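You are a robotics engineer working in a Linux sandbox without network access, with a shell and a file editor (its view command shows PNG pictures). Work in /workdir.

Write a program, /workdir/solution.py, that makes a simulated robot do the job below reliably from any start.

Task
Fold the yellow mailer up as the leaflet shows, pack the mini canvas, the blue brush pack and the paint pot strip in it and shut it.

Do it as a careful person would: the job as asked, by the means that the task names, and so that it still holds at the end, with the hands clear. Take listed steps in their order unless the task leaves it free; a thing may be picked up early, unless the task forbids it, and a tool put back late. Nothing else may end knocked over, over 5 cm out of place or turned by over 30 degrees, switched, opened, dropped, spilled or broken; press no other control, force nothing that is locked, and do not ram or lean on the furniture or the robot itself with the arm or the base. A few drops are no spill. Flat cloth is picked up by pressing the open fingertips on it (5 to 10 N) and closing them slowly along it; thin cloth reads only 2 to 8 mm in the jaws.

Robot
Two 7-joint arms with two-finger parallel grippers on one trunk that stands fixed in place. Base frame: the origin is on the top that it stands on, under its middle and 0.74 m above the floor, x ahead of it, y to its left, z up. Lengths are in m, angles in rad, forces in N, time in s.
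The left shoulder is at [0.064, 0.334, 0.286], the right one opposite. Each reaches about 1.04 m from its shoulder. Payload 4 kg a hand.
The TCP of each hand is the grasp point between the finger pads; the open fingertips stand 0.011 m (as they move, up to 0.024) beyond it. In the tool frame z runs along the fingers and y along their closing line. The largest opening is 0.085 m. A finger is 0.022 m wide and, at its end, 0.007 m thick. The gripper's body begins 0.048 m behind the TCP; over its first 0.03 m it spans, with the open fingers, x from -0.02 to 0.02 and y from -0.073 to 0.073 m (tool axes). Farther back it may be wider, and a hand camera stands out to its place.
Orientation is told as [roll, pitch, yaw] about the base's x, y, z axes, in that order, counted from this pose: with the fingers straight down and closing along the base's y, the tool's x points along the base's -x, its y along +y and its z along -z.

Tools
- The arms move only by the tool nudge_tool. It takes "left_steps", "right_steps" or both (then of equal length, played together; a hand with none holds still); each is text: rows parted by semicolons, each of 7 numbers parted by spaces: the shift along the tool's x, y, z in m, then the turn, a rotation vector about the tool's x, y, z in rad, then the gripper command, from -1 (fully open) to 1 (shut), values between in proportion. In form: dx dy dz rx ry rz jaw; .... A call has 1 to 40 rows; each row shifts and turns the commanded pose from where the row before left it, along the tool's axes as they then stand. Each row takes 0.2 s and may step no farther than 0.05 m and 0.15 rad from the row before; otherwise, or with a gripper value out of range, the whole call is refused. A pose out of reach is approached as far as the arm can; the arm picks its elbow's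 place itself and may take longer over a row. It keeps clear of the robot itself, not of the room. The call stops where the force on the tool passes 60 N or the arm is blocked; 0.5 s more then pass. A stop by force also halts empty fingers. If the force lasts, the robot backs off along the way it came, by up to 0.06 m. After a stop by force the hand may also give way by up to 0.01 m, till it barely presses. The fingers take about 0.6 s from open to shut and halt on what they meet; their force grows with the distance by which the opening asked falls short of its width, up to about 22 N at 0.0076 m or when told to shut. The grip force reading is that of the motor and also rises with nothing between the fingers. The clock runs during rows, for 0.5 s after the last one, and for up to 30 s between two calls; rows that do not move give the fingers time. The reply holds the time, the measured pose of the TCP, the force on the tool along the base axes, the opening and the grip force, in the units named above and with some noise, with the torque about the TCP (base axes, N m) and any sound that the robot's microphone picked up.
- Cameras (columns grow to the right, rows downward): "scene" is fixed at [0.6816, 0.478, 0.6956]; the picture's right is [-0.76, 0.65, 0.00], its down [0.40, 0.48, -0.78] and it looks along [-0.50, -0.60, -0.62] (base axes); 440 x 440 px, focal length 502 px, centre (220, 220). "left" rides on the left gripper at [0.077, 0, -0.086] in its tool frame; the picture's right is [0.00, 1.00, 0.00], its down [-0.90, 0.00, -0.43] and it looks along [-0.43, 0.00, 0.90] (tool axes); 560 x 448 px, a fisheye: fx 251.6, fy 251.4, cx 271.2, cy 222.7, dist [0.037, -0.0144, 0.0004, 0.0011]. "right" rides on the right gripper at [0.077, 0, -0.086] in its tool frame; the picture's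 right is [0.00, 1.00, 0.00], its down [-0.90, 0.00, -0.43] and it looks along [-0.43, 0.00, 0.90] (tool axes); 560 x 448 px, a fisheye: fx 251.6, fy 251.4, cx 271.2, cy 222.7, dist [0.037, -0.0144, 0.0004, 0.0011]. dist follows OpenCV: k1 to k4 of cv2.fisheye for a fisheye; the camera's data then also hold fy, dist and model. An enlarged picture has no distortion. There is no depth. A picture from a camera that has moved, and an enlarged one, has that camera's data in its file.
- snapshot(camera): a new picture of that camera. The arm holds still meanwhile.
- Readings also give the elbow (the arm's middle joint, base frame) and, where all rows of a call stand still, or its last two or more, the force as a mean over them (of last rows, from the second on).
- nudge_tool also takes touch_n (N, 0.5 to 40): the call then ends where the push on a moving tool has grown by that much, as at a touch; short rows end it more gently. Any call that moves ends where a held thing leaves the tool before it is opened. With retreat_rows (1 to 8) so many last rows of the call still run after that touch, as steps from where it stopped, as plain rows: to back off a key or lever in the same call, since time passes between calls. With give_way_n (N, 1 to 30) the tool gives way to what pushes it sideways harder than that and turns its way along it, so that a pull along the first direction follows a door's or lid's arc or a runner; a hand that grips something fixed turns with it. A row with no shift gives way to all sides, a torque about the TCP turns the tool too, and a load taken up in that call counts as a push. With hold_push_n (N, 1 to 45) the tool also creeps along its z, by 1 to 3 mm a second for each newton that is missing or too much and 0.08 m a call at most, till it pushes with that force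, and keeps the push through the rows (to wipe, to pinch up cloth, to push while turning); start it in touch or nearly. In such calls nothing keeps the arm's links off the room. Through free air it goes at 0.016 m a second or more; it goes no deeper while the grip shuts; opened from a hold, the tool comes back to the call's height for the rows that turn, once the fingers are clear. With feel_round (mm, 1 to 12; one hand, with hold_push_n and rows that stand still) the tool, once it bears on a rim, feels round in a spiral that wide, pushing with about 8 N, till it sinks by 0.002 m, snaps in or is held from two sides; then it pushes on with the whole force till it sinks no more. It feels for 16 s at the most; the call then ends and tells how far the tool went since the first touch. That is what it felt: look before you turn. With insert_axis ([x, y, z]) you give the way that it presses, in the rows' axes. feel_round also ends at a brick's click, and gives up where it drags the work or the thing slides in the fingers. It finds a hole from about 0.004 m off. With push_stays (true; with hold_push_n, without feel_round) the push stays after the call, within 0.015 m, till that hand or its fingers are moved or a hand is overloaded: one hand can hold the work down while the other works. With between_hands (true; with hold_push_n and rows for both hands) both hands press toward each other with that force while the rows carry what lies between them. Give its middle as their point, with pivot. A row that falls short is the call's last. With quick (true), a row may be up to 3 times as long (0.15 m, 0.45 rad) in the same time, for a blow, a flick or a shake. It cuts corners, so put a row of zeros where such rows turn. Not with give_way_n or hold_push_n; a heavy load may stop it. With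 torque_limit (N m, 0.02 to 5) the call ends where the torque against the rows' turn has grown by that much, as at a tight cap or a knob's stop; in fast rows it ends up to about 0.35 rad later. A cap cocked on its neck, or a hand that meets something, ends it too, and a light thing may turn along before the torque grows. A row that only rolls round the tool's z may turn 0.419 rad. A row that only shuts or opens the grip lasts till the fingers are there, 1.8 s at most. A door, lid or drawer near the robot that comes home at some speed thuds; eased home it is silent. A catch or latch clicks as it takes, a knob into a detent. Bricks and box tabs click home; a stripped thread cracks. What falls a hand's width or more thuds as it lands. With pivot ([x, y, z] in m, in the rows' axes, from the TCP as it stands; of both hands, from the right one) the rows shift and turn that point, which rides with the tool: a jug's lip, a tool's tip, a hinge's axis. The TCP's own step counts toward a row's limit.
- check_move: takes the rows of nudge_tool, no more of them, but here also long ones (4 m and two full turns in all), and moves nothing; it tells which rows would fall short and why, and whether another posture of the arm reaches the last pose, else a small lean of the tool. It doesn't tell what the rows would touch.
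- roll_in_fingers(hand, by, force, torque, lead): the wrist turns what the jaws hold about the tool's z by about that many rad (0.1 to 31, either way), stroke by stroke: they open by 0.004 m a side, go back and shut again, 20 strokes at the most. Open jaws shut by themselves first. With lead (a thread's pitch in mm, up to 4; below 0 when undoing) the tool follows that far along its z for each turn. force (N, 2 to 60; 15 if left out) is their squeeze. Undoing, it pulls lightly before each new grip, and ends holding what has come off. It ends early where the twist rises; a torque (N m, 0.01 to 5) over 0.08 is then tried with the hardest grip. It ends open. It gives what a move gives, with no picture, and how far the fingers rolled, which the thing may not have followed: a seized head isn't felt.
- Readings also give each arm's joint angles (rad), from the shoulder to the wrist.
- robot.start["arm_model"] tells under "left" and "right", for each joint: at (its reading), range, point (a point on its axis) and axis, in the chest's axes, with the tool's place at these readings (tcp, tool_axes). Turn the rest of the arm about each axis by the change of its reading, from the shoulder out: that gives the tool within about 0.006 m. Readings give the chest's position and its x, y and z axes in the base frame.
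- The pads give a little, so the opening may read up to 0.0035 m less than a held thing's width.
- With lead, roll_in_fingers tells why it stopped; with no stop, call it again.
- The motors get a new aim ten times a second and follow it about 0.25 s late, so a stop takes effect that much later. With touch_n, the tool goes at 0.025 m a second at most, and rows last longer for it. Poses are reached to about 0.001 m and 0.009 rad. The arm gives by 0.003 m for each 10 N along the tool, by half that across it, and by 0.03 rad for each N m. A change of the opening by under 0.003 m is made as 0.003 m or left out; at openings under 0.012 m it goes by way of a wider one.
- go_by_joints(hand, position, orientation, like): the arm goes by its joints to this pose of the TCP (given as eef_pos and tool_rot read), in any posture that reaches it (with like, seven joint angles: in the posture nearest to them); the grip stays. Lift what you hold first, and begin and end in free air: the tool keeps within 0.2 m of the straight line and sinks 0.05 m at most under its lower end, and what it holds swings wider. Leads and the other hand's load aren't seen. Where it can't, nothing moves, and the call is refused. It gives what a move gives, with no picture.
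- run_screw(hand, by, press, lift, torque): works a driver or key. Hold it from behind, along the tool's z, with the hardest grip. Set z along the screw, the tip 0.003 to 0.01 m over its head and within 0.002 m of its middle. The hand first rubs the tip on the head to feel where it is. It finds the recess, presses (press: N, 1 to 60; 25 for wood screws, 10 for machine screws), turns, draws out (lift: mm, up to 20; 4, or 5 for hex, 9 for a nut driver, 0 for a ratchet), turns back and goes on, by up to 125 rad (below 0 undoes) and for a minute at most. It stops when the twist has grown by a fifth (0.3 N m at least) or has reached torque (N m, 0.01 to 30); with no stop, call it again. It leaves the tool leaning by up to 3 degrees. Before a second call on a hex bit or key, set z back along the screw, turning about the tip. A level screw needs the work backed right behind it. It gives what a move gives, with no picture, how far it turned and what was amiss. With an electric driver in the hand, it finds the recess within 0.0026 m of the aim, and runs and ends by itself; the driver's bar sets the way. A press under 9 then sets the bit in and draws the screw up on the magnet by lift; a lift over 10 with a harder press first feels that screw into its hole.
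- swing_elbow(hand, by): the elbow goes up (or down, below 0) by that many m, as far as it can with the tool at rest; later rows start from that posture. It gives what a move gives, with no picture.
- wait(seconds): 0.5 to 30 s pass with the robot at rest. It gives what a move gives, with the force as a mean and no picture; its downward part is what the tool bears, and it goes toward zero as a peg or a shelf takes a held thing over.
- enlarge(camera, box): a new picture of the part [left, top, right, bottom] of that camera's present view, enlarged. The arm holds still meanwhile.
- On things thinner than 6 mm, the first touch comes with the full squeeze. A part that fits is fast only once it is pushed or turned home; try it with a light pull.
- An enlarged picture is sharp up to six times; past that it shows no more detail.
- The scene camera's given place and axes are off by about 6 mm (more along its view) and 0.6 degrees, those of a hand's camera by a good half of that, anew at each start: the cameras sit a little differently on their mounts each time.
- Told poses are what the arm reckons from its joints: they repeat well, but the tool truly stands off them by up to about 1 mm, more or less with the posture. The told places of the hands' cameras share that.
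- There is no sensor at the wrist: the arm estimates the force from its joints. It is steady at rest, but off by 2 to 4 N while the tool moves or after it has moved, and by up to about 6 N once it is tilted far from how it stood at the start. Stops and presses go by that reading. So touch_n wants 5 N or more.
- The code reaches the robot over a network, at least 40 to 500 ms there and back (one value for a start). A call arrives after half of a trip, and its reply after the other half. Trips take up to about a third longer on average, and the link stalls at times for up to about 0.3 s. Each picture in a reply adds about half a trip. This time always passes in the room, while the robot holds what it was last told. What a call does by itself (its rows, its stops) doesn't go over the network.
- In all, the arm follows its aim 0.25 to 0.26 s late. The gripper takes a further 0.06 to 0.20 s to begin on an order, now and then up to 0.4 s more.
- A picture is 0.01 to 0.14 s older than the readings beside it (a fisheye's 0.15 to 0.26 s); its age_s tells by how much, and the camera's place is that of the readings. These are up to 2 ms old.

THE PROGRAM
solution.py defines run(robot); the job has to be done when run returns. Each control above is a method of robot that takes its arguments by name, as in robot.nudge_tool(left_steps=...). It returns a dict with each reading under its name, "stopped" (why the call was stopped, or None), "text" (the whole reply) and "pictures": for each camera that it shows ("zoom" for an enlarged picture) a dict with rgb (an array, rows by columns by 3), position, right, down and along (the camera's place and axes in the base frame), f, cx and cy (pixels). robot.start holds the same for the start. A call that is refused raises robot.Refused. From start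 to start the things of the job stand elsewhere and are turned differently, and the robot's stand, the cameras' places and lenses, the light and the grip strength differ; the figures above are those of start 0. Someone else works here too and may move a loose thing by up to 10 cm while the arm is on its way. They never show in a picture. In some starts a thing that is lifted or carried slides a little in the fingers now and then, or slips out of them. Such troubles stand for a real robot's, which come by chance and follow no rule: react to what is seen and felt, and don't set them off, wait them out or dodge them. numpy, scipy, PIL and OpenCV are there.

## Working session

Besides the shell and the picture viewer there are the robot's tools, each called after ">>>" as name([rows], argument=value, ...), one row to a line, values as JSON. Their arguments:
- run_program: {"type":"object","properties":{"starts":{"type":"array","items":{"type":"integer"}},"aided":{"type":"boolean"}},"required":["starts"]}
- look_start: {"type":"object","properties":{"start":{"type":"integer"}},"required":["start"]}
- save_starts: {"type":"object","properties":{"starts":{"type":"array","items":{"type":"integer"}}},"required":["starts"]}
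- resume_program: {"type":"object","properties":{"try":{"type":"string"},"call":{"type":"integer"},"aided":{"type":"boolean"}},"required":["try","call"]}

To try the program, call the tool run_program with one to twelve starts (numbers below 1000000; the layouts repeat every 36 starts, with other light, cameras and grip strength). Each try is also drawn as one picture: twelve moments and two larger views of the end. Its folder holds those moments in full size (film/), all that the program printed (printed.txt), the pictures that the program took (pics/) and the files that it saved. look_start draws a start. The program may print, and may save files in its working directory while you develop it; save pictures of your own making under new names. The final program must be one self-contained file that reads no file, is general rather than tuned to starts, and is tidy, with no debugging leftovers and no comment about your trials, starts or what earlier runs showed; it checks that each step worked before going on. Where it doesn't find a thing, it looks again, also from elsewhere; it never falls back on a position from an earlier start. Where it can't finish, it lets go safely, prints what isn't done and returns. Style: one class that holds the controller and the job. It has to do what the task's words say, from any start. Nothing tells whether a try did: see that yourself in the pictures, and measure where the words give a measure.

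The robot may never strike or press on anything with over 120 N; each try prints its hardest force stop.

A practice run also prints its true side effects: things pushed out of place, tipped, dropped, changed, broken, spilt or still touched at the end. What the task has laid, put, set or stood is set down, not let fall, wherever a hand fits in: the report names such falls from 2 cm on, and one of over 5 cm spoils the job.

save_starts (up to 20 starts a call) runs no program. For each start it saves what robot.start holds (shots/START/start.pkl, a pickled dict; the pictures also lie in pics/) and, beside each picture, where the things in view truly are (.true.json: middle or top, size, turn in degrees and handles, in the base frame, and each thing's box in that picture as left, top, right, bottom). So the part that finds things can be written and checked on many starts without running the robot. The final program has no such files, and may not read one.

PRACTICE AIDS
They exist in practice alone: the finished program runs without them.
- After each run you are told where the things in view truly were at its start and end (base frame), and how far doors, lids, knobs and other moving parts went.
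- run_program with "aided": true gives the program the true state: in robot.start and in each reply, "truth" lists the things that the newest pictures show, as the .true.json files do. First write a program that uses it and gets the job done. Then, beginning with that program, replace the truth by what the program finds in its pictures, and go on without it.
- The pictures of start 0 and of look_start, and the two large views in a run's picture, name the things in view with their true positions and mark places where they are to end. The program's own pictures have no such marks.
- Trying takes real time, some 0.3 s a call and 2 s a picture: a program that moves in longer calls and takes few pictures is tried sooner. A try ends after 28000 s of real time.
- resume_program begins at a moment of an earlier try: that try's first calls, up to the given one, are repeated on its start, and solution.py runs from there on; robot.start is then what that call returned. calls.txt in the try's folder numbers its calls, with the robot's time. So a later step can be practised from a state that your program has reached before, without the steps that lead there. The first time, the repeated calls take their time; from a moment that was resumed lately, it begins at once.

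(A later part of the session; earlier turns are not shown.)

```bash
cd /workdir; sed -n 900,1402p dev/job.py
```

```text
            self.press('right', 28)
        self.lock_side(1)
        self.expect({'front': 89.2, 'back': 89.2}, 0.5)

    # ---- shutting ----

    @staticmethod
    def on_tuck(lid, tuck, x, depth):
        """A point of the tuck flap and the flap's direction, at these angles of the two creases."""
        flap = tilted(EZ, -EY, lid + tuck)
        return LID_CREASE + x * EX + 0.1247 * tilted(EZ, -EY, lid) + depth * flap, flap

    def tuck_pinch(self, side, lid, tuck, width=0.0):
        tips, flap = self.on_tuck(lid, tuck, side * 0.025, 0.035)
        return self.at(tips, -flap, side * EX, width)

    def hold_tuck(self, side, angles=(-1, 0)):
        self.approach(HAND[side], self.tuck_pinch(side, *angles, 0.06), HIGH)
        if not self.pinch(HAND[side], self.tuck_pinch(side, *angles)):
            raise RuntimeError('the lid is not in the jaws')

    def fold_wing(self, side):
        """One finger sweeps the wing round, then the jaws squeeze it against the lid."""
        hand, out = HAND[side], side * EX

        def jaws(x, y, width):
            along = tilted(-out, -EZ, np.interp(x, [0.055, 0.095, 0.135], [25, 35, 50]))
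            return self.at(x * out + (0.0665 + y + width / 2) * EY + 0.145 * EZ, along, EZ, width)

        self.approach(hand, jaws(0.135, 0.022, 0.02), 0.215)
        angles = np.arange(0, 136, 15)
        behind = np.interp(angles, [0, 90, 135], [0.008, 0.003, -0.008]) - 0.043 * np.sin(angles * DEG)
        widths = np.interp(angles, [0, 60], [0.02, 0.07])
        beside = 0.094 + 0.043 * np.cos(angles * DEG)
        self.move(hand, [jaws(*values) for values in zip(beside, behind, widths)], step=0.012)
        self.move(hand, [jaws(0.055, 0.0015 - w + gap, w)
                         for w, gap in ((0.06, 0.023), (0.045, 0.014), (0.028, 0.005), (0.018, 0), (0.011, 0))])
        self.call('wait', seconds=3)
        self.move(hand, [jaws(0.055, -0.025, 0.04), jaws(0.055, -0.05, 0.07), jaws(0.055, -0.074, OPEN),
                         jaws(0.135, -0.074, OPEN)], step=0.02)

    def hold_rim(self):
        """Sets both fingertips on the outer edge of a side wall, clear of the lid's way."""
        self.hold_down('left', 16, [0.1085, -0.01, 0.083], tilted(-EZ, -EX, 30), EX, 0.06)

    def crease_tuck(self):
        """Bends the lid back and the tuck flap forward at once; takes hold of the flap again if it has let go."""
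        if self.aim['right'][2] > 0:
            self.hold_tuck(-1, (self.angles['lid'], self.angles['tuck']))
        path = [self.tuck_pinch(-1, *angles) for angles in np.linspace((-1, 0), (-58, 112), 11)]
        self.move('right', path[1:])
        self.call('wait', seconds=2)
        self.move('right', path[9:4:-1])
        self.grip('right', 0.04)
        self.shift('right', -0.06 * self.aim['right'][1][:, 2])
        self.expect({'lid': -29, 'tuck': 57}, 8)

    def on_corner(self, lid, tuck, gap=0.0):
        """The jaws astride the lid's front edge: one fingertip on the tuck flap, the other on the lid."""
        width, lean = 0.055, 15
        depth = min(0.045, (width * np.cos((lid - lean) * DEG) - 0.002) / np.sin(tuck * DEG))
        point, flap = self.on_tuck(lid, tuck, -0.01, depth)
        tips = point + (HALF + gap) * np.cross(flap, EX) + width / 2 * tilted(EY, EZ, lean)
        return self.at(tips, tilted(-EZ, EY, lean), -EX, width)

    def on_lid(self, lid, reach, lean):
        """The open jaws with the rear fingertip on the lid, this far from its crease."""
        point = LID_CREASE - 0.01 * EX + reach * tilted(EZ, -EY, lid) + HALF * tilted(EY, EZ, lid)
        return self.at(point - OPEN / 2 * tilted(EY, EZ, lean), tilted(-EZ, EY, lean), -EX, OPEN)

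    def tuck_in(self):
        self.approach('right', self.on_corner(-29, 57, gap=0.02), 0.30)
        knots = np.array([(-29, 57), (0, 65), (28, 78), (38, 95), (44, 109), (54, 112), (64, 111), (72, 108)])
        self.move('right', [self.on_corner(*angles) for a, b in zip(knots, knots[1:])
                            for angles in np.linspace(a, b, 6)[1:]], step=0.008)
        self.move('right', [self.on_lid(*values) for values in np.linspace((73, 0.07, 10), (76, 0.08, 0), 5)])
        self.move('right', [self.on_lid(lid, 0.09, 0) for lid in range(77, 90, 4)], step=0.008)
        self.press('right', 6)
        self.call('wait', seconds=10)
        self.expect({'tuck': 90}, 2)

    def shut(self):
        self.bring(self.dock)
        for side in (-1, 1):
            self.withdraw(HAND[side])
            self.hold_tuck(-side)
            self.crease(HAND[side], ('wing', side), lambda: self.fold_wing(side), 85, 97)
            if side < 0:
                self.grip('left', 0.06)
        self.hold_rim()
        self.crease('right', 'tuck', self.crease_tuck, 30, 57)
        self.crease('right', 'lid', self.tuck_in, 82)
        self.both(self.withdraw)
        self.call('wait', seconds=3)
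        if self.measure('lid', 90) < 82:
            raise RuntimeError('the lid has come open again')

    # ---- handling the items ----

    def obstacles(self, name):
        """Points of all that a hand must keep off, but for this item.

        A sill may stand out from the wall, and the leaflet's stand slopes away from the robot.
        """
        wall, sill = (grid((min(self.wall, 0.66) - out, 0), (0, 0.9), 0.02)[0] for out in (0.02, 0.085))
        pillars = [pillar + 0.056 * tilted(EX, EY, a)[:2] for pillar in PILLARS for a in range(0, 360, 20)]
        ground = np.vstack([self.cells[::2, ::2][self.tall[::2, ::2]], wall, *pillars])
        slope = 0.3 * (cKDTree(self.stands).query(ground)[0] == 0)
        columns = [lifted(ground, z) + np.outer(slope * z, EX) for z in np.arange(0, 0.28, 0.03)]
        card = spots(self.place, self.angles, [0.3, 0.65, 1])
        others = [placed(place, lifted(grid((0, 0), np.array(ITEMS[other][:2]) / 2, 0.0065), 0.01).reshape(-1, 3))
                  for other, place in self.items.items() if other != name]
        return cKDTree(np.vstack([*columns, lifted(sill, 0.02), lifted(sill, 0.05), card[card[:, 2] > 0.01], *others]))

    @staticmethod
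    def intrusion(pose, obstacles, load=0.0):
        """How far the hand, and a load of this length, would reach into the obstacles."""
        p, axes, width = pose
        tips = [(x, y * (width / 2 + 0.004), 0.008, 0.008) for x in (-0.006, 0.006) for y in (-1, 1)]
        balls = np.vstack([HULL, *tips, *[(x * load / 2, 0, 0.008, 0.02) for x in (-1, 1) if load]])
        gaps, _ = obstacles.query(p + (balls[:, :3] * [1, 1, -1] + EZ * tip_reach(width)) @ axes.T)
        return np.maximum(0, balls[:, 3] + 0.008 - gaps).sum()

    def awkwardness(self, hand, pose, obstacles):
        """Grows as the pose nears the arm's limits, other things or the unseen room behind the robot."""
        wrist, other = pose[0] - WRIST * pose[1][:, 2], HAND[-SIDE[hand]]
        stretch = np.linalg.norm(wrist - SHOULDER[hand])
        straight = (stretch ** 2 + FOREARM ** 2 - UPPER_ARM ** 2) / (2 * FOREARM * stretch)
        bent_back = unit(wrist - SHOULDER[hand]) @ pose[1][:, 2] - straight
        crowding = 0.2 - min(np.linalg.norm((pose[0] - point)[:2]) for point in (SHOULDER[other], self.aim[other][0]))
        _, bearing, _, yaw, *_ = self.polar(hand, pose)
        return (100 * max(0, 0.275 - stretch, stretch - 0.63, crowding) + 15 * max(0, bent_back + 0.05)
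                + 200 * (self.intrusion(pose, obstacles) + max(0, -0.02 - wrist[0]))
                + 0.1 * abs(yaw) + 5 * max(0, abs(yaw) - 2.4) + max(0, abs(bearing) - 1.4))

    def low_ways(self, name, hand, pose, obstacles):
        """Ways round the obstacles to above the pose: plain ones, best over the table, then some that lean past."""
        ends = raised(self.aim[hand], LOW), raised(pose, LOW)
        allowed = max(self.intrusion(end, obstacles, ITEMS[name][0]) for end in ends) + 0.001
        plain = sorted((self.swing(hand, *ends, bulge) for bulge in (0, -0.06, 0.06, -0.12, 0.12, 0.2)),
                       key=lambda way: max(self.edge - 0.04, *(step[0][0] for step in way)))
        leaning = (self.swing(hand, *ends, bulge, inward * DEG, twist * DEG)
                   for twist in (0, -45, 45, -90, 90) for inward in (15, 25) for bulge in (-0.25, -0.08))
        return ([ends[0]] + way for way in itertools.chain(plain, leaning)
                if all(self.intrusion(step, obstacles, ITEMS[name][0]) < allowed for step in way))

    def high_way(self, hand, pose):
        top = [raised(end, HIGH + 0.03) for end in (self.aim[hand], pose)]
        return [top[0], *self.swing(hand, *top, -0.2), raised(pose, LOW)]

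    def choose(self, plans):
        """The first of these (hand, way, ...) that its arm can follow."""
        for hand, way, *rest in plans:
            if self.reaches(hand, way):
                return (hand, way, *rest)
        raise RuntimeError('no hand reaches there')

    def level(self, place):
        """The height at which an item lies there: in the box on those packed before it, else on the table."""
        x, y, _ = np.r_[place[:2] - self.place[:2], 0] @ turn(EZ * self.place[2])
        return self.stack if abs(x) < 0.1 and abs(y) < 0.065 else 0.0

    @staticmethod
    def grasp(name, place, way, lean, skew, base=0.0):
        """A grip across the item, the camera toward one of its ends; on the strip it takes two pots."""
        width = ITEMS[name][1]
        axes = turn(EZ * (place[2] + way + skew * DEG)) @ tool_axes(tilted(-EZ, EX, lean), EX)
        tips = placed(place, [0.0145 * (name == 'paint pot strip'), 0, base + 0.003 + FINGER * abs(np.sin(lean * DEG))])
        opening = width + (0.016 if base else 0.03) + abs(skew) * 0.0005
        return tips - tip_reach(width) * axes[:, 2], axes, min(opening, OPEN)

    def plan_grasp(self, name):
        """The hand, the way and the style of grip for an item; the arm on its side leans away if none is in reach."""
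        def best(count):
            return self.choose((hand, self.descent(hand, pose, HIGH), style)
                               for _, hand, pose, style in sorted(candidates, key=first)[:count])

        obstacles, candidates, base = self.obstacles(name), [], self.level(self.items[name])
        leans, skews = ((0,), (0,)) if base else ((0, -15, 15, 25, 35, 45), (0, -20, 20, -28, 28))
        for hand, way, lean, skew in itertools.product(SIDE, (0, np.pi), leans, skews):
            pose, style = self.grasp(name, self.items[name], way, lean, skew, base), (way, lean, skew)
            cost = self.awkwardness(hand, pose, obstacles) + any((lean, skew)) + abs(lean) / 30 + abs(skew) / 15
            candidates.append((cost + 3 * self.missed.count((hand, style)), hand, pose, style))
        with contextlib.suppress(RuntimeError):
            return best(10)
        side = 1 if self.items[name][1] > 0 else -1
        self.hover(HAND[side], 0.42, side * 0.72)
        return best(len(candidates))

    def look_in_box(self, name, hand):
        picture, = (picture for picture in self.locate() if picture['camera'] == hand)
        sure, place = self.find(name, picture, self.place, 0.05, self.stack)
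        if sure > 0.97 and self.level(place):
            self.items[name] = place

    def search_item(self, name):
        """Looks for an item that is not where it was: in the box, then over the table from several places."""
        self.items.pop(name, None)
        if self.stack:
            self.both(self.park)
            self.hover('right', *placed(self.place, [0, -0.04, 0])[:2])
            self.look_in_box(name, 'right')
        for stations in ([(0.2, 0.62, 0), (0.36, 0.17, 0)], [(0.35, 0.68, 60), (0.45, 0.35, -40), (0.25, 0.1, -60)]):
            if name not in self.items:
                self.both(self.park)
                self.find_item(name, self.views(stations))
        if name not in self.items:
            raise RuntimeError('the %s was not found' % name)

    def account(self, pictures):
        """Notes where the items are seen and looks for those whose place is not known."""
        for name in ITEMS:
            self.find_item(name, pictures)
            if name not in self.items:
                self.search_item(name)

    def pick(self, name):
        """Takes an item up; returns the hand, its hold on the item at the origin, and whether it leans or is askew."""
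        for _ in range(12 - len(self.missed)):
            if name not in self.items:
                self.search_item(name)
            self.both(self.park)
            hand, way, style = self.plan_grasp(name)
            self.missed.append((hand, style))
            base = self.level(self.items[name])
            self.travel(hand, raised(way[-1], 0.15 if base else 0.12), HIGH)
            before, picture = self.items.pop(name), self.snapshot(hand)
            sure, place, base = max(((*self.find(name, picture, before, 0.12, height), height)
                                     for height in ([base] if base else [0, 2 * HALF])), key=first)
            place[2] = before[2] + wrap(2 * (place[2] - before[2])) / 2
            if sure > 0.93:
                self.items[name] = place
            if name not in self.items or np.linalg.norm((place - before) * [1, 1, 0.1]) > 0.025:
                self.missed.pop()
                continue
            pose = self.grasp(name, place, *style, base)
            self.move(hand, [raised(pose, 0.12), above(pose, 0.022)])
            if not self.move(hand, [pose], step=0.005, touch_n=10):
                self.grip(hand, 0)
                if self.holds(hand, name):
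                    self.shift(hand, EZ * 0.02, step=0.01)
                if self.holds(hand, name):
                    del self.items[name], self.missed[:]
                    hold = moved((pose[0] - EZ * base, pose[1], 0), place + [0, 0, style[2] * DEG], np.zeros(3))
                    return hand, hold, any(style[1:])
                self.grip(hand, pose[2])
        raise RuntimeError('the %s could not be picked up' % name)

    def holds(self, hand, name):
        """Whether the jaws stand as wide as the item; the strip may have rolled on its side."""
        _, width, height = ITEMS[name]
        return (height - 0.003 if name == 'paint pot strip' else width - 0.006) < self.pose(hand)[2] < width + 0.012

    def set_down(self, hand, name, pose, gap):
        self.move(hand, [above(pose, -0.006)], step=0.004, touch_n=6)
        held = self.holds(hand, name)
        self.grip(hand, ITEMS[name][1] + gap)
        self.rise(hand, 0.15)
        return held

    def plan_spot(self, name, hand, hold):
        """A bare spot outside the working zone from which the item can be taken by an upright hand."""
        obstacles, candidates = self.obstacles(name), []
        others = self.footprint([self.corners(*item) for item in self.items.items()], 0.03)
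        room = cv2.distanceTransform(np.uint8(self.free & ~self.zone & ~others), cv2.DIST_L2, 5) * CELL
        spine = [[x * (ITEMS[name][0] - ITEMS[name][1]) / 2, 0, 0] for x in (-1, 0, 1)]
        for centre in self.cells[::4, ::4][room[::4, ::4] > ITEMS[name][1] / 2 + 0.015]:
            for yaw in np.arange(0, 360, 45) * DEG:
                place = np.r_[centre, yaw]
                spare = sample(room, self.pixels(placed(place, spine))[None]).min() - ITEMS[name][1] / 2
                if spare > 0.015 and centre[0] > 0.12:
                    distance = np.linalg.norm(centre - self.aim[hand][0][:2])
                    candidates.append((2 * distance + 3 * (distance < 0.06) + 30 * max(0, 0.04 - spare), place))
        plans = []
        for cost, place in sorted(candidates, key=first)[:1500]:
            pose = moved(hold, np.zeros(3), place)
            cost += self.awkwardness(hand, pose, obstacles)
            cost += min(self.awkwardness(taker, self.grasp(name, place, way, 0, 0), obstacles)
                        for taker in SIDE for way in (0, np.pi))
            plans.append((cost, pose, place))
        plans = sorted(plans, key=first)[:60]
        low = ((way, pose, place) for cost, pose, place in plans if cost < plans[0][0] + 2
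               for way in itertools.islice(self.low_ways(name, hand, pose, obstacles), 2))
        high = ((self.high_way(hand, pose), pose, place) for _, pose, place in plans)
        return self.choose((hand, way + [pose, raised(pose, HIGH)], place)
                           for way, pose, place in itertools.chain(low, high))

    def put_aside(self, name, hand, hold):
        """Lays the item on a bare spot; takes another spot where it feels something lying there."""
        for _ in range(3):
            _, (*way, pose, _), place = self.plan_spot(name, hand, hold)
            self.move(hand, way + [above(pose, 0.03)])
            if not self.holds(hand, name):
                return
            if not self.move(hand, [above(pose, 0.008)], step=0.004, touch_n=6):
                break
            self.free &= ~self.footprint([self.corners(name, place)], 0.06)
        if self.set_down(hand, name, pose, 0.025):
            self.items[name] = place

    def put_in(self, name, hand, hold):
        """Carries the item round the lid into the box; tells whether it was set down there and lies well."""
        def in_box():
            yaw = self.place[2] + np.arctan2(camera[1], camera[0]) - np.arctan2(hold[1][1, 0], hold[1][0, 0])
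            middle = np.r_[placed(self.place, [0, -0.002, 0])[:2], yaw]
            return moved((hold[0] + EZ * self.stack, *hold[1:]), np.zeros(3), middle)

        self.locate()
        frame, inside = turn(EZ * self.place[2]), self.level(self.aim[hand][0])
        end = np.sign(self.aim[hand][1][:, 0] @ frame[:, 0]) if inside else -SIDE[hand]
        camera = -EY if name == 'mini canvas' else end * EX
        if not inside:
            x, y, _ = (self.aim[hand][0] - in_box()[0]) @ frame
            via = [np.copysign(0.27, x), -0.01, 0] if y > -0.1 else [np.clip(x, -0.2, 0.2), -0.17, 0]
            via = (np.r_[placed(self.place, via)[:2], LOW], *in_box()[1:])
            ways = (way for way in self.low_ways(name, hand, via, self.obstacles(name)) if self.reaches(hand, way))
            self.move(hand, next(ways, self.high_way(hand, via)))
            self.locate()
            if not self.holds(hand, name):
                return False
            self.move(hand, [raised(via, 0.13), raised(in_box(), 0.13)])
        if self.holds(hand, name):
            self.move(hand, [above(in_box(), 0.03), above(in_box(), 0.012)], step=0.03)
        gentle = self.holds(hand, name) and self.set_down(hand, name, in_box(), 0.008)
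        self.rise(hand, 0.15)
        self.look_in_box(name, hand)
        if name not in self.items:
            self.retrieve()
        return gentle and self.packed(name)

    def retrieve(self):
        """Feels over each side wall for an item that has come to lean on it, and lays that on the table."""
        for side, hand in HAND.items():
            self.bring(self.dock)
            self.approach(hand, (*self.at([side * 0.1, -0.008, 0.081], -EZ, -side * EX)[:2], 0.07), 0.22)
            self.grip(hand, 0)
            if self.pose(hand)[2] > 0.01:
                self.move(hand, [self.at([side * x, -0.008, 0.17], -EZ, -side * EX) for x in (0.1, 0.25)], step=0.03)
                self.shift(hand, -EZ * 0.165, step=0.005, touch_n=8)
            self.grip(hand, 0.07)

    def packed(self, name):
        """Whether the item was seen to lie square in the middle of the box, where the lid's flaps pass it."""
        if name not in self.items:
            return False
        x, y, yaw = (self.items[name] - self.place) @ turn(EZ * self.place[2])
        skew = wrap(2 * yaw + np.pi * (name == 'mini canvas')) / 2
        return abs(x) < 0.008 and abs(y + 0.002) < 0.01 and abs(skew) < 10 * DEG

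    def stow(self, name):
        """Takes an item into the box, or first to a handier spot; tells whether it is packed."""
        hand, hold, awry = self.pick(name)
        return self.put_aside(name, hand, hold) if awry else self.put_in(name, hand, hold)

    def attempt(self, action):
        """Runs a handling step; where it is stopped, frees the hands so that it can be begun anew."""
        try:
            return action()
        except RuntimeError as trouble:
            print('Trying again: %s.' % trouble)
            self.let_go()
            self.both(self.unwind)

    def pack(self):
        self.bring(self.dock)
        self.zone = self.footprint(rims(self.place, self.angles), 0.12)
        self.stack = 2 * HALF
        for name, size in ITEMS.items():
            if not any(self.attempt(lambda: self.stow(name)) for _ in range(8)):
                raise RuntimeError('the %s could not be packed' % name)
            del self.items[name]
            self.stack += size[2]

    # ---- bringing the flat mailer to the working place ----

    def drag(self, goal):
        """Presses on the flat card and drags it, stroke by stroke; it follows by a good half of each."""
        for _ in range(10):
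            way = goal[:2] - self.place[:2]
            if np.linalg.norm(way) < 0.012:
                return
            stroke = np.r_[way * min(1.7, 0.12 / np.linalg.norm(way)), 0]
            points = placed(self.place, [[0, y, 0.008] for y in np.arange(-0.08, 0.2, 0.02)]) - 0.2 * stroke
            tips = points[np.argmin(abs(points[:, 0] + stroke[0] / 2 - 0.25))]
            hand = 'left' if tips[1] + stroke[1] / 2 < 0 else 'right'
            self.park(HAND[-SIDE[hand]])
            self.approach(hand, (tips + EZ * tip_reach(0), tool_axes(-EZ, EX), 0.0))
            self.press(hand, 10)
            self.shift(hand, stroke, step=0.015, hold_push_n=10)
            self.place = self.place + 0.55 * stroke
            self.rise(hand, 0.20)
            self.locate()
        raise RuntimeError('the flat mailer could not be dragged to its place')

    def plan_sites(self):
        """Where the walls and ears are folded, the back wall is raised, the last side is rolled and the box is packed.

        The first three are one place unless a tall thing on the left leaves the leaning hand too little room. Then the
        first stays in that arm's reach and the second keeps the rising lid off the right shoulder.
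        """
        x, y = self.stands.T
        room = y[(abs(x - 0.4) < 0.1) & (y > 0)].min(initial=1)
        ahead = min(0.38, self.edge - 0.02, self.wall - 0.27)
        self.sites = np.array([[ahead, np.clip(room - 0.435, -0.275, -0.14), np.pi / 2],
                               [ahead, np.clip(room - 0.435, -0.195, -0.14), np.pi / 2],
                               [ahead - 0.03, np.clip(room - 0.56, -0.36, -0.14), np.pi / 2]])
        self.dock = np.array([min(0.30, self.edge - 0.07), -0.24, np.pi / 2])

    def handle(self):
        """Whether the lid points away (1) or not (-1), the side of the back ear to turn the mailer by, and the hand."""
        lid = 1 if np.sin(self.place[2]) < 0 else -1
        side = 1 if lid > 0 or np.cos(self.place[2]) > 0 else -1
        return lid, side, HAND[-lid * side]

    def plan_route(self):
        """The places that the flat mailer goes through, the last being where it is folded, its lid toward the robot.

        If it has to turn far, it turns about its middle, giving way to what stands round it and to the arm's limits.
        """
        site = self.sites[0]
        if abs(wrap(self.place[2] - site[2])) < 40 * DEG:
            return [self.place, np.r_[site[:2], self.place[2]], site]
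        lid, side, hand = self.handle()
        pillars = np.linalg.norm(self.cells[:, :, None] - PILLARS, axis=-1).min(-1) < 0.046
        room = cv2.distanceTransform(np.uint8(~self.tall & ~pillars), cv2.DIST_L2, 5) * CELL
        route, wrist = [self.place], [side * 0.24, 0.095 + 0.1 * lid, 0]
        aim = last = np.array([min(0.33, self.edge - 0.09), site[1] + 0.08])
        middles = grid(aim, 0.101, CELL).reshape(-1, 2)
        for yaw in np.linspace(wrap(self.place[2]), site[2], 31):
            places = middles + placed([0, 0, yaw], [0, -0.097, 0])[:2]
            rim = np.vstack(rims([0, 0, yaw], self.angles))[::3, :2]
            gap = sample(room, self.pixels((places[:, None] + rim).reshape(-1, 2)).reshape(len(places), -1, 2)).min(1)
            stretch = np.linalg.norm(places + (placed([0, 0, yaw], wrist) - SHOULDER[hand])[:2], axis=1)
            best = np.argmin(np.linalg.norm(middles - aim, axis=1) + 40 * np.sum((middles - last) ** 2, 1)
                             + 6 * np.maximum(0, 0.02 - gap) + 5 * np.maximum(0, 0.275 - stretch))
            route.append(np.r_[places[best], yaw])
            last, wrist = middles[best], [side * 0.1, 0.1, 0]
        return route + [site]

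    def clear(self, whole):
        """Moves the items off the flat mailer's route, or off its first leg; returns the route."""
        def swept(route):
            places = np.vstack([np.linspace(a, b, 8) for a, b in zip(route, route[1:])])
            return [rim for place in places for rim in rims(place, self.angles)]

        for _ in range(10):
            self.both(self.withdraw)
            self.account(self.locate()[:2])
            route = self.plan_route()
            hands = [placed(site, lifted(RECTANGLE * [0.31, 0.04], 0)) for site in self.sites[:2]]
            self.zone = self.footprint(swept(route + list(self.sites)) + hands, 0.02)
            needed = self.zone if whole else self.footprint(swept(route[:2]), 0.02)
            names = [name for name in ITEMS if (self.footprint([self.corners(name, self.items[name])]) & needed).any()]
            if not names:
                return route
            self.attempt(lambda: self.put_aside(names[0], *self.pick(names[0])[:2]))
        raise RuntimeError('the working place could not be cleared')

    def turn_round(self, route):
        """Folds a back ear up and turns the flat mailer by it."""
        lid, side, hand = self.handle()
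        other = HAND[-SIDE[hand]]
        self.withdraw(hand)
        self.hold_floor(other, -side * 0.035, 0.038, lid * EY)
        self.crease(hand, ('back ear', side), lambda: self.fold_back_ear(side, hand, -18 * lid), 75)
        self.park(other)
        self.slide(hand, [side * 0.0998, 0.10, 0.03], lid * EY, route[-1], route[2:-1])

    # ---- the job ----

    def fold(self):
        self.survey()
        self.plan_sites()
        for whole in (False, True):
            route = self.clear(whole)
            self.drag(route[1])
        if len(route) > 3:
            self.turn_round(route)
        self.fold_tray()

    def let_go(self):
        """Sets down what a hand still carries, opens both hands and takes them up."""
        for hand in SIDE:
            with contextlib.suppress(RuntimeError, self.robot.Refused):
                self.resync(hand)
                if self.aim[hand][2] == 0 and self.pose(hand)[2] > 0.015:
                    self.shift(hand, -EZ * self.aim[hand][0][2], step=0.01, touch_n=6)
                self.grip(hand, min(self.pose(hand)[2] + 0.02, OPEN))
                self.rise(hand, HIGH)

    def work(self):
        steps = {'folding the mailer': self.fold, 'packing the three things': self.pack, 'shutting it': self.shut}
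        for k, step in enumerate(steps.values()):
            try:
                step()
            except (RuntimeError, ValueError, self.robot.Refused) as trouble:
                self.let_go()
                print('Not done: %s (%s).' % (', '.join(list(steps)[k:]), trouble))
                return


def run(robot):
    Packer(robot).work()
```

```bash
cd /workdir; cp dev/job.py solution.py; python -m pyflakes solution.py 2>/dev/null; python -c "import solution"; mkdir -p dev/v80; cp dev/job.py dev/v80/job.py; df -h . | tail -1
```

```text
/dev/vda        252G   16G   66G  19% /
```

>>> run_program(starts=[360,361,362,363,364,365,366,367,368,369,370,371])

```text
start 360: the program ran to its end; ended at 1038 s after 571 calls; force stops 0; side effects: none; picture: runs/080_start360/film.png
truly, at the start (base frame, m): yellow mailer middle [0.253, -0.16, 0.002], turned 97.0 degrees; mini canvas middle [0.065, 0.102, 0.008], turned 143.0 degrees; yellow mailer inside top [0.249, -0.16, 0.003], turned 97.0 degrees; blue brush pack middle [0.238, -0.532, 0.008], turned -179.0 degrees; paint pot strip middle [0.295, 0.196, 0.009], turned -57.0 degrees; yellow mailer left inner wall middle [0.281, -0.38, 0.002], turned to 0.0 degrees (shut 90.0, open 0.0); yellow mailer front wall middle [0.353, -0.147, 0.002], turned to 0.0 degrees (shut 90.0, open 0.0); yellow mailer right front ear middle [0.336, -0.019, 0.002], turned to -0.0 degrees (shut 90.0, open 0.0); yellow mailer left wall top middle [0.276, -0.34, 0.002], turned to 0.0 degrees (shut 90.0, open 0.0); yellow mailer left front ear middle [0.368, -0.275, 0.002], turned to -0.0 degrees (shut 90.0, open 0.0); yellow mailer left outer wall middle [0.271, -0.3, 0.002], turned to -0.0 degrees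 (shut 90.0, open 0.0); yellow mailer right outer wall middle [0.235, -0.02, 0.002], turned to -0.0 degrees (shut 90.0, open 0.0); yellow mailer right wall top middle [0.23, 0.021, 0.002], turned to 0.0 degrees (shut 90.0, open 0.0)
truly, at the end (base frame, m): yellow mailer left wall top middle [0.293, -0.341, 0.077], turned to 88.8 degrees (shut 90.0, open 0.0); yellow mailer right wall top middle [0.295, -0.141, 0.077], turned to 86.8 degrees (shut 90.0, open 0.0); yellow mailer left outer wall middle [0.293, -0.345, 0.039], turned to 89.6 degrees (shut 90.0, open 0.0); yellow mailer right outer wall middle [0.295, -0.138, 0.039], turned to 89.7 degrees (shut 90.0, open 0.0); yellow mailer left inner wall middle [0.293, -0.338, 0.04], turned to 90.6 degrees (shut 90.0, open 0.0); yellow mailer left lid wing middle [0.292, -0.329, 0.046], turned to 98.8 degrees (shut 90.0, open 0.0); yellow mailer right inner wall middle [0.295, -0.145, 0.04], turned to 92.7 degrees (shut 90.0, open 0.0); yellow mailer right lid wing middle [0.294, -0.154, 0.046], turned to 100.1 degrees (shut 90.0, open 0.0); yellow mailer lid middle [0.293, -0.241, 0.074], turned to 91.2 degrees (shut 90.0, open 0.0); yellow mailer front wall middle [0.358, -0.242, 0.039], turned to 89.4 degrees (shut 90.0, open 0.0); yellow mailer tuck flap middle [0.355, -0.242, 0.038], turned to 88.4 degrees (shut 90.0, open 0.0)
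truly, parts that move: yellow mailer left inner wall turns from 90 (shut) to 0 (open) degrees: 0 at the start, 0 to 125.4 on the way, 90.6 at the end; yellow mailer front wall turns from 90 (shut) to 0 (open) degrees: 0 at the start, 0 to 146.5 on the way, 89.4 at the end; yellow mailer right front ear turns from 90 (shut) to 0 (open) degrees: -0 at the start, -27.7 to 156 on the way, 89.7 at the end; yellow mailer left wall top turns from 90 (shut) to 0 (open) degrees: 0 at the start, 0 to 90.8 on the way, 88.8 at the end; yellow mailer left front ear turns from 90 (shut) to 0 (open) degrees: -0 at the start, -27.7 to 154.9 on the way, 89.6 at the end; yellow mailer left outer wall turns from 90 (shut) to 0 (open) degrees: -0 at the start, -0 to 90.4 on the way, 89.6 at the end; yellow mailer right outer wall turns from 90 (shut) to 0 (open) degrees: -0 at the start, -0 to 90.5 on the way, 89.7 at the end; yellow mailer right wall top turns from 90 (shut) to 0 (open) degrees: 0 at the start, -0.1 to 88.4 on the way, 86.8 at the end
Trying again: no hand reaches there.

start 361: the program ran to its end; ended at 977 s after 513 calls; force stops 0; side effects: none; picture: runs/080_start361/film.png
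truly, at the start (base frame, m): yellow mailer middle [0.242, -0.121, 0.002], turned 80.0 degrees; mini canvas middle [0.17, 0.305, 0.008], turned -151.0 degrees; yellow mailer inside top [0.238, -0.121, 0.003], turned 80.0 degrees; blue brush pack middle [0.229, -0.551, 0.008], turned 88.0 degrees; paint pot strip middle [0.098, 0.169, 0.009], turned 122.0 degrees; yellow mailer right front ear middle [0.362, -0.011, 0.002], turned to -0.0 degrees (shut 90.0, open 0.0); yellow mailer left front ear middle [0.319, -0.265, 0.002], turned to -0.0 degrees (shut 90.0, open 0.0); yellow mailer front wall middle [0.342, -0.138, 0.002], turned to 0.0 degrees (shut 90.0, open 0.0); yellow mailer left inner wall middle [0.205, -0.34, 0.002], turned to 0.0 degrees (shut 90.0, open 0.0); yellow mailer left wall top middle [0.211, -0.301, 0.002], turned to 0.0 degrees (shut 90.0, open 0.0); yellow mailer right wall top middle [0.272, 0.058, 0.002], turned to 0.0 degrees (shut 90.0, open 0.0); yellow mailer right outer wall middle [0.265, 0.018, 0.002], turned to -0.0 degrees (shut 90.0, open 0.0); yellow mailer right inner wall middle [0.279, 0.098, 0.002], turned to 0.0 degrees (shut 90.0, open 0.0); yellow mailer left outer wall middle [0.218, -0.26, 0.002], turned to -0.0 degrees (shut 90.0, open 0.0)
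truly, at the end (base frame, m): yellow mailer middle [0.284, -0.24, 0.002], turned 92.0 degrees; yellow mailer left wall top middle [0.286, -0.341, 0.077], turned to 88.0 degrees (shut 90.0, open 0.0); yellow mailer right wall top middle [0.281, -0.14, 0.077], turned to 87.5 degrees (shut 90.0, open 0.0); yellow mailer left front ear middle [0.322, -0.339, 0.038], turned to 89.6 degrees (shut 90.0, open 0.0); yellow mailer left outer wall middle [0.286, -0.344, 0.039], turned to 89.6 degrees (shut 90.0, open 0.0); yellow mailer right outer wall middle [0.281, -0.137, 0.039], turned to 89.6 degrees (shut 90.0, open 0.0); yellow mailer left inner wall middle [0.286, -0.337, 0.04], turned to 91.5 degrees (shut 90.0, open 0.0); yellow mailer left lid wing middle [0.285, -0.329, 0.046], turned to 97.6 degrees (shut 90.0, open 0.0); yellow mailer right lid wing middle [0.28, -0.152, 0.046], turned to 96.6 degrees (shut 90.0, open 0.0); yellow mailer right inner wall middle [0.281, -0.144, 0.04], turned to 91.9 degrees (shut 90.0, open 0.0); yellow mailer lid middle [0.283, -0.24, 0.074], turned to 91.2 degrees (shut 90.0, open 0.0); yellow mailer front wall middle [0.348, -0.239, 0.039], turned to 89.4 degrees (shut 90.0, open 0.0); yellow mailer tuck flap middle [0.345, -0.239, 0.038], turned to 88.4 degrees (shut 90.0, open 0.0); yellow mailer back wall middle [0.22, -0.242, 0.039], turned to 90.9 degrees (shut 90.0, open 0.0)
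truly, parts that move: yellow mailer right front ear turns from 90 (shut) to 0 (open) degrees: -0 at the start, -27.2 to 154.1 on the way, 89.6 at the end; yellow mailer left front ear turns from 90 (shut) to 0 (open) degrees: -0 at the start, -27.2 to 154.7 on the way, 89.6 at the end; yellow mailer front wall turns from 90 (shut) to 0 (open) degrees: 0 at the start, 0 to 146.4 on the way, 89.4 at the end; yellow mailer left inner wall turns from 90 (shut) to 0 (open) degrees: 0 at the start, 0 to 123.3 on the way, 91.5 at the end; yellow mailer left wall top turns from 90 (shut) to 0 (open) degrees: 0 at the start, 0 to 89.8 on the way, 88 at the end; yellow mailer right wall top turns from 90 (shut) to 0 (open) degrees: 0 at the start, -0.1 to 89 on the way, 87.5 at the end; yellow mailer right outer wall turns from 90 (shut) to 0 (open) degrees: -0 at the start, -0 to 90.5 on the way, 89.6 at the end; yellow mailer right inner wall turns from 90 (shut) to 0 (open) degrees: 0 at the start, 0 to 125.4 on the way, 91.9 at the end

start 362: the program ran to its end; ended at 1072 s after 574 calls; force stops 0; side effects: none; picture: runs/080_start362/film.png
truly, at the start (base frame, m): yellow mailer middle [0.272, -0.117, 0.002], turned 106.0 degrees; mini canvas middle [0.079, 0.137, 0.008], turned 119.0 degrees; yellow mailer inside top [0.268, -0.118, 0.003], turned 106.0 degrees; blue brush pack middle [0.281, -0.58, 0.008], turned 30.0 degrees; paint pot strip middle [0.34, 0.204, 0.009], turned -103.0 degrees; yellow mailer right front ear middle [0.333, 0.034, 0.002], turned to -0.0 degrees (shut 90.0, open 0.0); yellow mailer front wall middle [0.369, -0.09, 0.002], turned to 0.0 degrees (shut 90.0, open 0.0); yellow mailer left inner wall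 middle [0.332, -0.331, 0.002], turned to 0.0 degrees (shut 90.0, open 0.0); yellow mailer left wall top middle [0.321, -0.292, 0.002], turned to 0.0 degrees (shut 90.0, open 0.0); yellow mailer left front ear middle [0.403, -0.214, 0.002], turned to -0.0 degrees (shut 90.0, open 0.0); yellow mailer left outer wall middle [0.31, -0.253, 0.002], turned to -0.0 degrees (shut 90.0, open 0.0); yellow mailer right outer wall middle [0.233, 0.018, 0.002], turned to -0.0 degrees (shut 90.0, open 0.0); yellow mailer right wall top middle [0.222, 0.058, 0.002], turned to 0.0 degrees (shut 90.0, open 0.0); yellow mailer right inner wall middle [0.211, 0.096, 0.002], turned to 0.0 degrees (shut 90.0, open 0.0)
truly, at the end (base frame, m): yellow mailer middle [0.29, -0.24, 0.002], turned 90.0 degrees; yellow mailer right wall top middle [0.289, -0.14, 0.077], turned to 88.4 degrees (shut 90.0, open 0.0); yellow mailer left wall top middle [0.29, -0.34, 0.077], turned to 88.8 degrees (shut 90.0, open 0.0); yellow mailer right outer wall middle [0.289, -0.136, 0.039], turned to 89.6 degrees (shut 90.0, open 0.0); yellow mailer left outer wall middle [0.29, -0.344, 0.039], turned to 89.6 degrees (shut 90.0, open 0.0); yellow mailer right inner wall middle [0.289, -0.144, 0.04], turned to 91.0 degrees (shut 90.0, open 0.0); yellow mailer right lid wing middle [0.288, -0.152, 0.046], turned to 98.6 degrees (shut 90.0, open 0.0); yellow mailer left lid wing middle [0.289, -0.328, 0.046], turned to 97.2 degrees (shut 90.0, open 0.0); yellow mailer left inner wall middle [0.29, -0.336, 0.04], turned to 90.6 degrees (shut 90.0, open 0.0); yellow mailer lid middle [0.289, -0.24, 0.074], turned to 91.2 degrees (shut 90.0, open 0.0); yellow mailer front wall middle [0.354, -0.24, 0.039],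 turned to 89.4 degrees (shut 90.0, open 0.0); yellow mailer tuck flap middle [0.351, -0.24, 0.038], turned to 88.5 degrees (shut 90.0, open 0.0); yellow mailer back wall middle [0.226, -0.24, 0.039], turned to 90.9 degrees (shut 90.0, open 0.0)
truly, parts that move: yellow mailer right front ear turns from 90 (shut) to 0 (open) degrees: -0 at the start, -25.1 to 156.1 on the way, 89.7 at the end; yellow mailer front wall turns from 90 (shut) to 0 (open) degrees: 0 at the start, 0 to 145.7 on the way, 89.4 at the end; yellow mailer left inner wall turns from 90 (shut) to 0 (open) degrees: 0 at the start, 0 to 122.6 on the way, 90.6 at the end; yellow mailer left wall top turns from 90 (shut) to 0 (open) degrees: 0 at the start, 0 to 91.3 on the way, 88.8 at the end; yellow mailer left front ear turns from 90 (shut) to 0 (open) degrees: -0 at the start, -25.1 to 156.4 on the way, 89.6 at the end; yellow mailer left outer wall turns from 90 (shut) to 0 (open) degrees: -0 at the start, -0 to 90.4 on the way, 89.6 at the end; yellow mailer right outer wall turns from 90 (shut) to 0 (open) degrees: -0 at the start, -0 to 90.5 on the way, 89.6 at the end; yellow mailer right wall top turns from 90 (shut) to 0 (open) degrees: 0 at the start, 0 to 90.1 on the way, 88.4 at the end

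start 363: the program ran to its end; ended at 965 s after 494 calls; force stops 0; side effects: none; picture: runs/080_start363/film.png
truly, at the start (base frame, m): yellow mailer middle [0.242, -0.097, 0.002], turned 121.0 degrees; mini canvas middle [0.134, 0.215, 0.008], turned -150.0 degrees; yellow mailer inside top [0.239, -0.099, 0.003], turned 121.0 degrees; blue brush pack middle [0.189, -0.602, 0.008], turned 57.0 degrees; paint pot strip middle [0.236, 0.23, 0.009], turned -94.0 degrees; yellow mailer left inner wall middle [0.357, -0.287, 0.002], turned to 0.0 degrees (shut 90.0, open 0.0); yellow mailer left wall top middle [0.336, -0.253, 0.002], turned to 0.0 degrees (shut 90.0, open 0.0); yellow mailer front wall middle [0.329, -0.045, 0.002], turned to 0.0 degrees (shut 90.0, open 0.0); yellow mailer left outer wall middle [0.315, -0.218, 0.002], turned to -0.0 degrees (shut 90.0, open 0.0); yellow mailer right front ear middle [0.262, 0.065, 0.002], turned to -0.0 degrees (shut 90.0, open 0.0); yellow mailer left front ear middle [0.394, -0.156, 0.002], turned to -0.0 degrees (shut 90.0, open 0.0); yellow mailer left back ear middle [0.223, -0.259, 0.002], turned to 0.0 degrees (shut 90.0, open 0.0)
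truly, at the end (base frame, m): yellow mailer middle [0.293, -0.241, 0.002], turned 89.0 degrees; yellow mailer right wall top middle [0.295, -0.141, 0.077], turned to 88.4 degrees (shut 90.0, open 0.0); yellow mailer left wall top middle [0.291, -0.341, 0.077], turned to 87.4 degrees (shut 90.0, open 0.0); yellow mailer right outer wall middle [0.295, -0.137, 0.039], turned to 89.6 degrees (shut 90.0, open 0.0); yellow mailer left outer wall middle [0.291, -0.344, 0.039], turned to 89.6 degrees (shut 90.0, open 0.0); yellow mailer right inner wall middle [0.295, -0.144, 0.04], turned to 91.0 degrees (shut 90.0, open 0.0); yellow mailer right lid wing middle [0.294, -0.153, 0.046], turned to 99.0 degrees (shut 90.0, open 0.0); yellow mailer left inner wall middle [0.291, -0.337, 0.04], turned to 92.0 degrees (shut 90.0, open 0.0); yellow mailer left lid wing middle [0.29, -0.328, 0.046], turned to 98.9 degrees (shut 90.0, open 0.0); yellow mailer lid middle [0.293, -0.241, 0.074], turned to 91.2 degrees (shut 90.0, open 0.0); yellow mailer front wall middle [0.358, -0.242, 0.039], turned to 89.5 degrees (shut 90.0, open 0.0); yellow mailer tuck flap middle [0.355, -0.242, 0.038], turned to 88.4 degrees (shut 90.0, open 0.0); yellow mailer back wall middle [0.23, -0.239, 0.039], turned to 90.9 degrees (shut 90.0, open 0.0)
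truly, parts that move: yellow mailer left inner wall turns from 90 (shut) to 0 (open) degrees: 0 at the start, 0 to 122.9 on the way, 92 at the end; yellow mailer left wall top turns from 90 (shut) to 0 (open) degrees: 0 at the start, -0.1 to 89.4 on the way, 87.4 at the end; yellow mailer front wall turns from 90 (shut) to 0 (open) degrees: 0 at the start, 0 to 145.6 on the way, 89.5 at the end; yellow mailer left outer wall turns from 90 (shut) to 0 (open) degrees: -0 at the start, -0 to 90.4 on the way, 89.6 at the end; yellow mailer right front ear turns from 90 (shut) to 0 (open) degrees: -0 at the start, -24.9 to 156 on the way, 89.7 at the end; yellow mailer left front ear turns from 90 (shut) to 0 (open) degrees: -0 at the start, -24.9 to 156.3 on the way, 89.6 at the end; yellow mailer left back ear turns from 90 (shut) to 0 (open) degrees: 0 at the start, 0 to 164.7 on the way, 89.6 at the end; yellow mailer left lid wing turns from 90 (shut) to 0 (open) degrees: 0 at the start, 0 to 172 on the way, 98.9 at the end

start 364: the program ran to its end; ended at 991 s after 571 calls; force stops 0; side effects: none; picture: runs/080_start364/film.png
truly, at the start (base frame, m): yellow mailer middle [0.157, 0.109, 0.002], turned -95.0 degrees; mini canvas middle [0.431, -0.129, 0.008], turned -9.0 degrees; yellow mailer inside top [0.161, 0.109, 0.003], turned -95.0 degrees; blue brush pack middle [0.211, 0.65, 0.008], turned -137.0 degrees; paint pot strip middle [0.07, -0.23, 0.009], turned 178.0 degrees; leaflet middle [0.499, 0.615, 0.133], turned -93.0 degrees; yellow mailer right lid wing middle [0.348, -0.028, 0.002], turned to 0.0 degrees (shut 90.0, open 0.0); yellow mailer lid middle [0.357, 0.092, 0.002], turned to -0.0 degrees (shut 90.0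, open 0.0); yellow mailer tuck flap middle [0.453, 0.084, 0.002], turned to -0.0 degrees (shut 90.0, open 0.0); yellow mailer back wall middle [0.258, 0.1, 0.002], turned to -0.0 degrees (shut 90.0, open 0.0); yellow mailer right back ear middle [0.246, -0.028, 0.002], turned to 0.0 degrees (shut 90.0, open 0.0); yellow mailer left lid wing middle [0.368, 0.212, 0.002], turned to 0.0 degrees (shut 90.0, open 0.0); yellow mailer left back ear middle [0.267, 0.229, 0.002], turned to 0.0 degrees (shut 90.0, open 0.0); yellow mailer right outer wall middle [0.145, -0.032, 0.002], turned to -0.0 degrees (shut 90.0, open 0.0); yellow mailer right wall top middle [0.142, -0.072, 0.002], turned to 0.0 degrees (shut 90.0, open 0.0); yellow mailer right inner wall middle [0.138, -0.112, 0.002], turned to 0.0 degrees (shut 90.0, open 0.0)
truly, at the end (base frame, m): yellow mailer middle [0.3, -0.24, 0.002], turned 90.0 degrees; mini canvas middle [0.537, -0.385, 0.008], turned -90.0 degrees; yellow mailer inside top [0.296, -0.24, 0.003], turned 90.0 degrees; blue brush pack middle [0.211, 0.65, 0.008], turned -137.0 degrees; paint pot strip middle [0.467, 0.319, 0.009], turned 73.0 degrees; leaflet middle [0.499, 0.615, 0.133], turned -93.0 degrees; yellow mailer left wall top middle [0.3, -0.34, 0.077], turned to 89.2 degrees (shut 90.0, open 0.0); yellow mailer tuck flap middle [0.233, -0.24, 0.235], turned to -0.0 degrees (shut 90.0, open 0.0); yellow mailer left lid wing middle [0.235, -0.36, 0.139], turned to 0.2 degrees (shut 90.0, open 0.0); yellow mailer front wall middle [0.364, -0.24, 0.039], turned to 89.9 degrees (shut 90.0, open 0.0); yellow mailer left outer wall middle [0.3, -0.343, 0.039], turned to 89.6 degrees (shut 90.0, open 0.0); yellow mailer left inner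 wall middle [0.3, -0.336, 0.04], turned to 90.3 degrees (shut 90.0, open 0.0); yellow mailer lid middle [0.235, -0.24, 0.139], turned to -0.1 degrees (shut 90.0, open 0.0); yellow mailer right wall top middle [0.3, -0.139, 0.077], turned to 86.9 degrees (shut 90.0, open 0.0); yellow mailer back wall middle [0.236, -0.24, 0.039], turned to 89.4 degrees (shut 90.0, open 0.0); yellow mailer right inner wall middle [0.3, -0.143, 0.04], turned to 92.5 degrees (shut 90.0, open 0.0)
truly, parts that move: yellow mailer right lid wing turns from 90 (shut) to 0 (open) degrees: 0 at the start, 0 to 0.3 on the way, 0.2 at the end; yellow mailer lid turns from 90 (shut) to 0 (open) degrees: -0 at the start, -0.1 to 0.2 on the way, -0.1 at the end; yellow mailer tuck flap turns from 90 (shut) to 0 (open) degrees: -0 at the start, -0 to -0 on the way, -0 at the end; yellow mailer back wall turns from 90 (shut) to 0 (open) degrees: -0 at the start, -0.3 to 89.4 on the way, 89.4 at the end; yellow mailer right back ear turns from 90 (shut) to 0 (open) degrees: 0 at the start, 0 to 164.2 on the way, 89.6 at the end; yellow mailer left lid wing turns from 90 (shut) to 0 (open) degrees: 0 at the start, 0 to 0.3 on the way, 0.2 at the end; yellow mailer left back ear turns from 90 (shut) to 0 (open) degrees: 0 at the start, 0 to 166.1 on the way, 89.6 at the end; yellow mailer right outer wall turns from 90 (shut) to 0 (open) degrees: -0 at the start, -0.1 to 90.5 on the way, 89.6 at the end
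Trying again: no hand reaches there.
Trying again: the mini canvas could not be picked up.
Trying again: the mini canvas could not be picked up.
Trying again: the mini canvas could not be picked up.
Trying again: the mini canvas could not be picked up.
Trying again: the mini canvas could not be picked up.
Trying again: the mini canvas could not be picked up.
Trying again: the mini canvas could not be picked up.
Trying again: the mini canvas could not be picked up.
Not done: packing the three things, shutting it (the mini canvas could not be packed).

start 365: the program ran to its end; ended at 1445 s after 756 calls; force stops 4, the hardest at 72 N; side effects: none; picture: runs/080_start365/film.png
truly, at the start (base frame, m): yellow mailer middle [0.192, 0.169, 0.002], turned -92.0 degrees; mini canvas middle [0.23, -0.153, 0.008], turned -129.0 degrees; yellow mailer inside top [0.196, 0.169, 0.003], turned -92.0 degrees; blue brush pack middle [0.221, 0.527, 0.008], turned 21.0 degrees; paint pot strip middle [0.042, -0.153, 0.009], turned -147.0 degrees; leaflet middle [0.473, 0.593, 0.133], turned -101.0 degrees; yellow mailer right lid wing middle [0.389, 0.041, 0.002], turned to 0.0 degrees (shut 90.0, open 0.0); yellow mailer right back ear middle [0.287, 0.036, 0.002], turned to 0.0 degrees (shut 90.0, open 0.0); yellow mailer lid middle [0.393, 0.161, 0.002], turned to -0.0 degrees (shut 90.0, open 0.0); yellow mailer back wall middle [0.293, 0.165, 0.002], turned to -0.0 degrees (shut 90.0, open 0.0); yellow mailer tuck flap middle [0.489, 0.158, 0.002], turned to -0.0 degrees (shut 90.0, open 0.0); yellow mailer right outer wall middle [0.187, 0.028, 0.002], turned to -0.0 degrees (shut 90.0, open 0.0); yellow mailer right wall top middle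 [0.185, -0.013, 0.002], turned to 0.0 degrees (shut 90.0, open 0.0); yellow mailer right inner wall middle [0.184, -0.053, 0.002], turned to 0.0 degrees (shut 90.0, open 0.0); yellow mailer left lid wing middle [0.398, 0.282, 0.002], turned to 0.0 degrees (shut 90.0, open 0.0); yellow mailer right front ear middle [0.087, 0.044, 0.002], turned to -0.0 degrees (shut 90.0, open 0.0)
truly, at the end (base frame, m): yellow mailer middle [0.265, -0.236, 0.002], turned -88.0 degrees; blue brush pack middle [0.282, -0.214, 0.027], turned 80.0 degrees; paint pot strip middle [0.479, 0.081, 0.009], turned 50.0 degrees; leaflet middle [0.473, 0.593, 0.133], turned -101.0 degrees; yellow mailer left lid wing middle [0.274, -0.116, 0.115], turned to -11.3 degrees (shut 90.0, open 0.0); yellow mailer left wall top middle [0.262, -0.136, 0.076], turned to 94.8 degrees (shut 90.0, open 0.0); yellow mailer left outer wall middle [0.262, -0.133, 0.039], turned to 89.7 degrees (shut 90.0, open 0.0); yellow mailer lid middle [0.275, -0.236, 0.11], turned to 56.3 degrees (shut 90.0, open 0.0); yellow mailer back wall middle [0.328, -0.234, 0.039], turned to 91.0 degrees (shut 90.0, open 0.0)
truly, parts that move: yellow mailer right lid wing turns from 90 (shut) to 0 (open) degrees: 0 at the start, -28.2 to 0.2 on the way, -13.2 at the end; yellow mailer right back ear turns from 90 (shut) to 0 (open) degrees: 0 at the start, 0 to 164.4 on the way, 89.6 at the end; yellow mailer lid turns from 90 (shut) to 0 (open) degrees: -0 at the start, -0.9 to 89.3 on the way, 56.3 at the end; yellow mailer back wall turns from 90 (shut) to 0 (open) degrees: -0 at the start, -0.4 to 91 on the way, 91 at the end; yellow mailer tuck flap turns from 90 (shut) to 0 (open) degrees: -0 at the start, -5.7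 to -0 on the way, -5.7 at the end; yellow mailer right outer wall turns from 90 (shut) to 0 (open) degrees: -0 at the start, -0 to 90.4 on the way, 89.7 at the end; yellow mailer right wall top turns from 90 (shut) to 0 (open) degrees: 0 at the start, 0 to 93.5 on the way, 92.4 at the end; yellow mailer right inner wall turns from 90 (shut) to 0 (open) degrees: 0 at the start, 0 to 123.4 on the way, 87.1 at the end
Trying again: the right hand was stopped in row 37 (right hand): the force on the tool passed its limit at 72 N (the readings are from after the stop); the commanded pose is now the measured one.
Trying again: the left hand was stopped in row 3 (left hand): the force on the tool passed its limit at 64 N (the readings are from after the stop) (hand on the other arm); the commanded pose is now the measured one.
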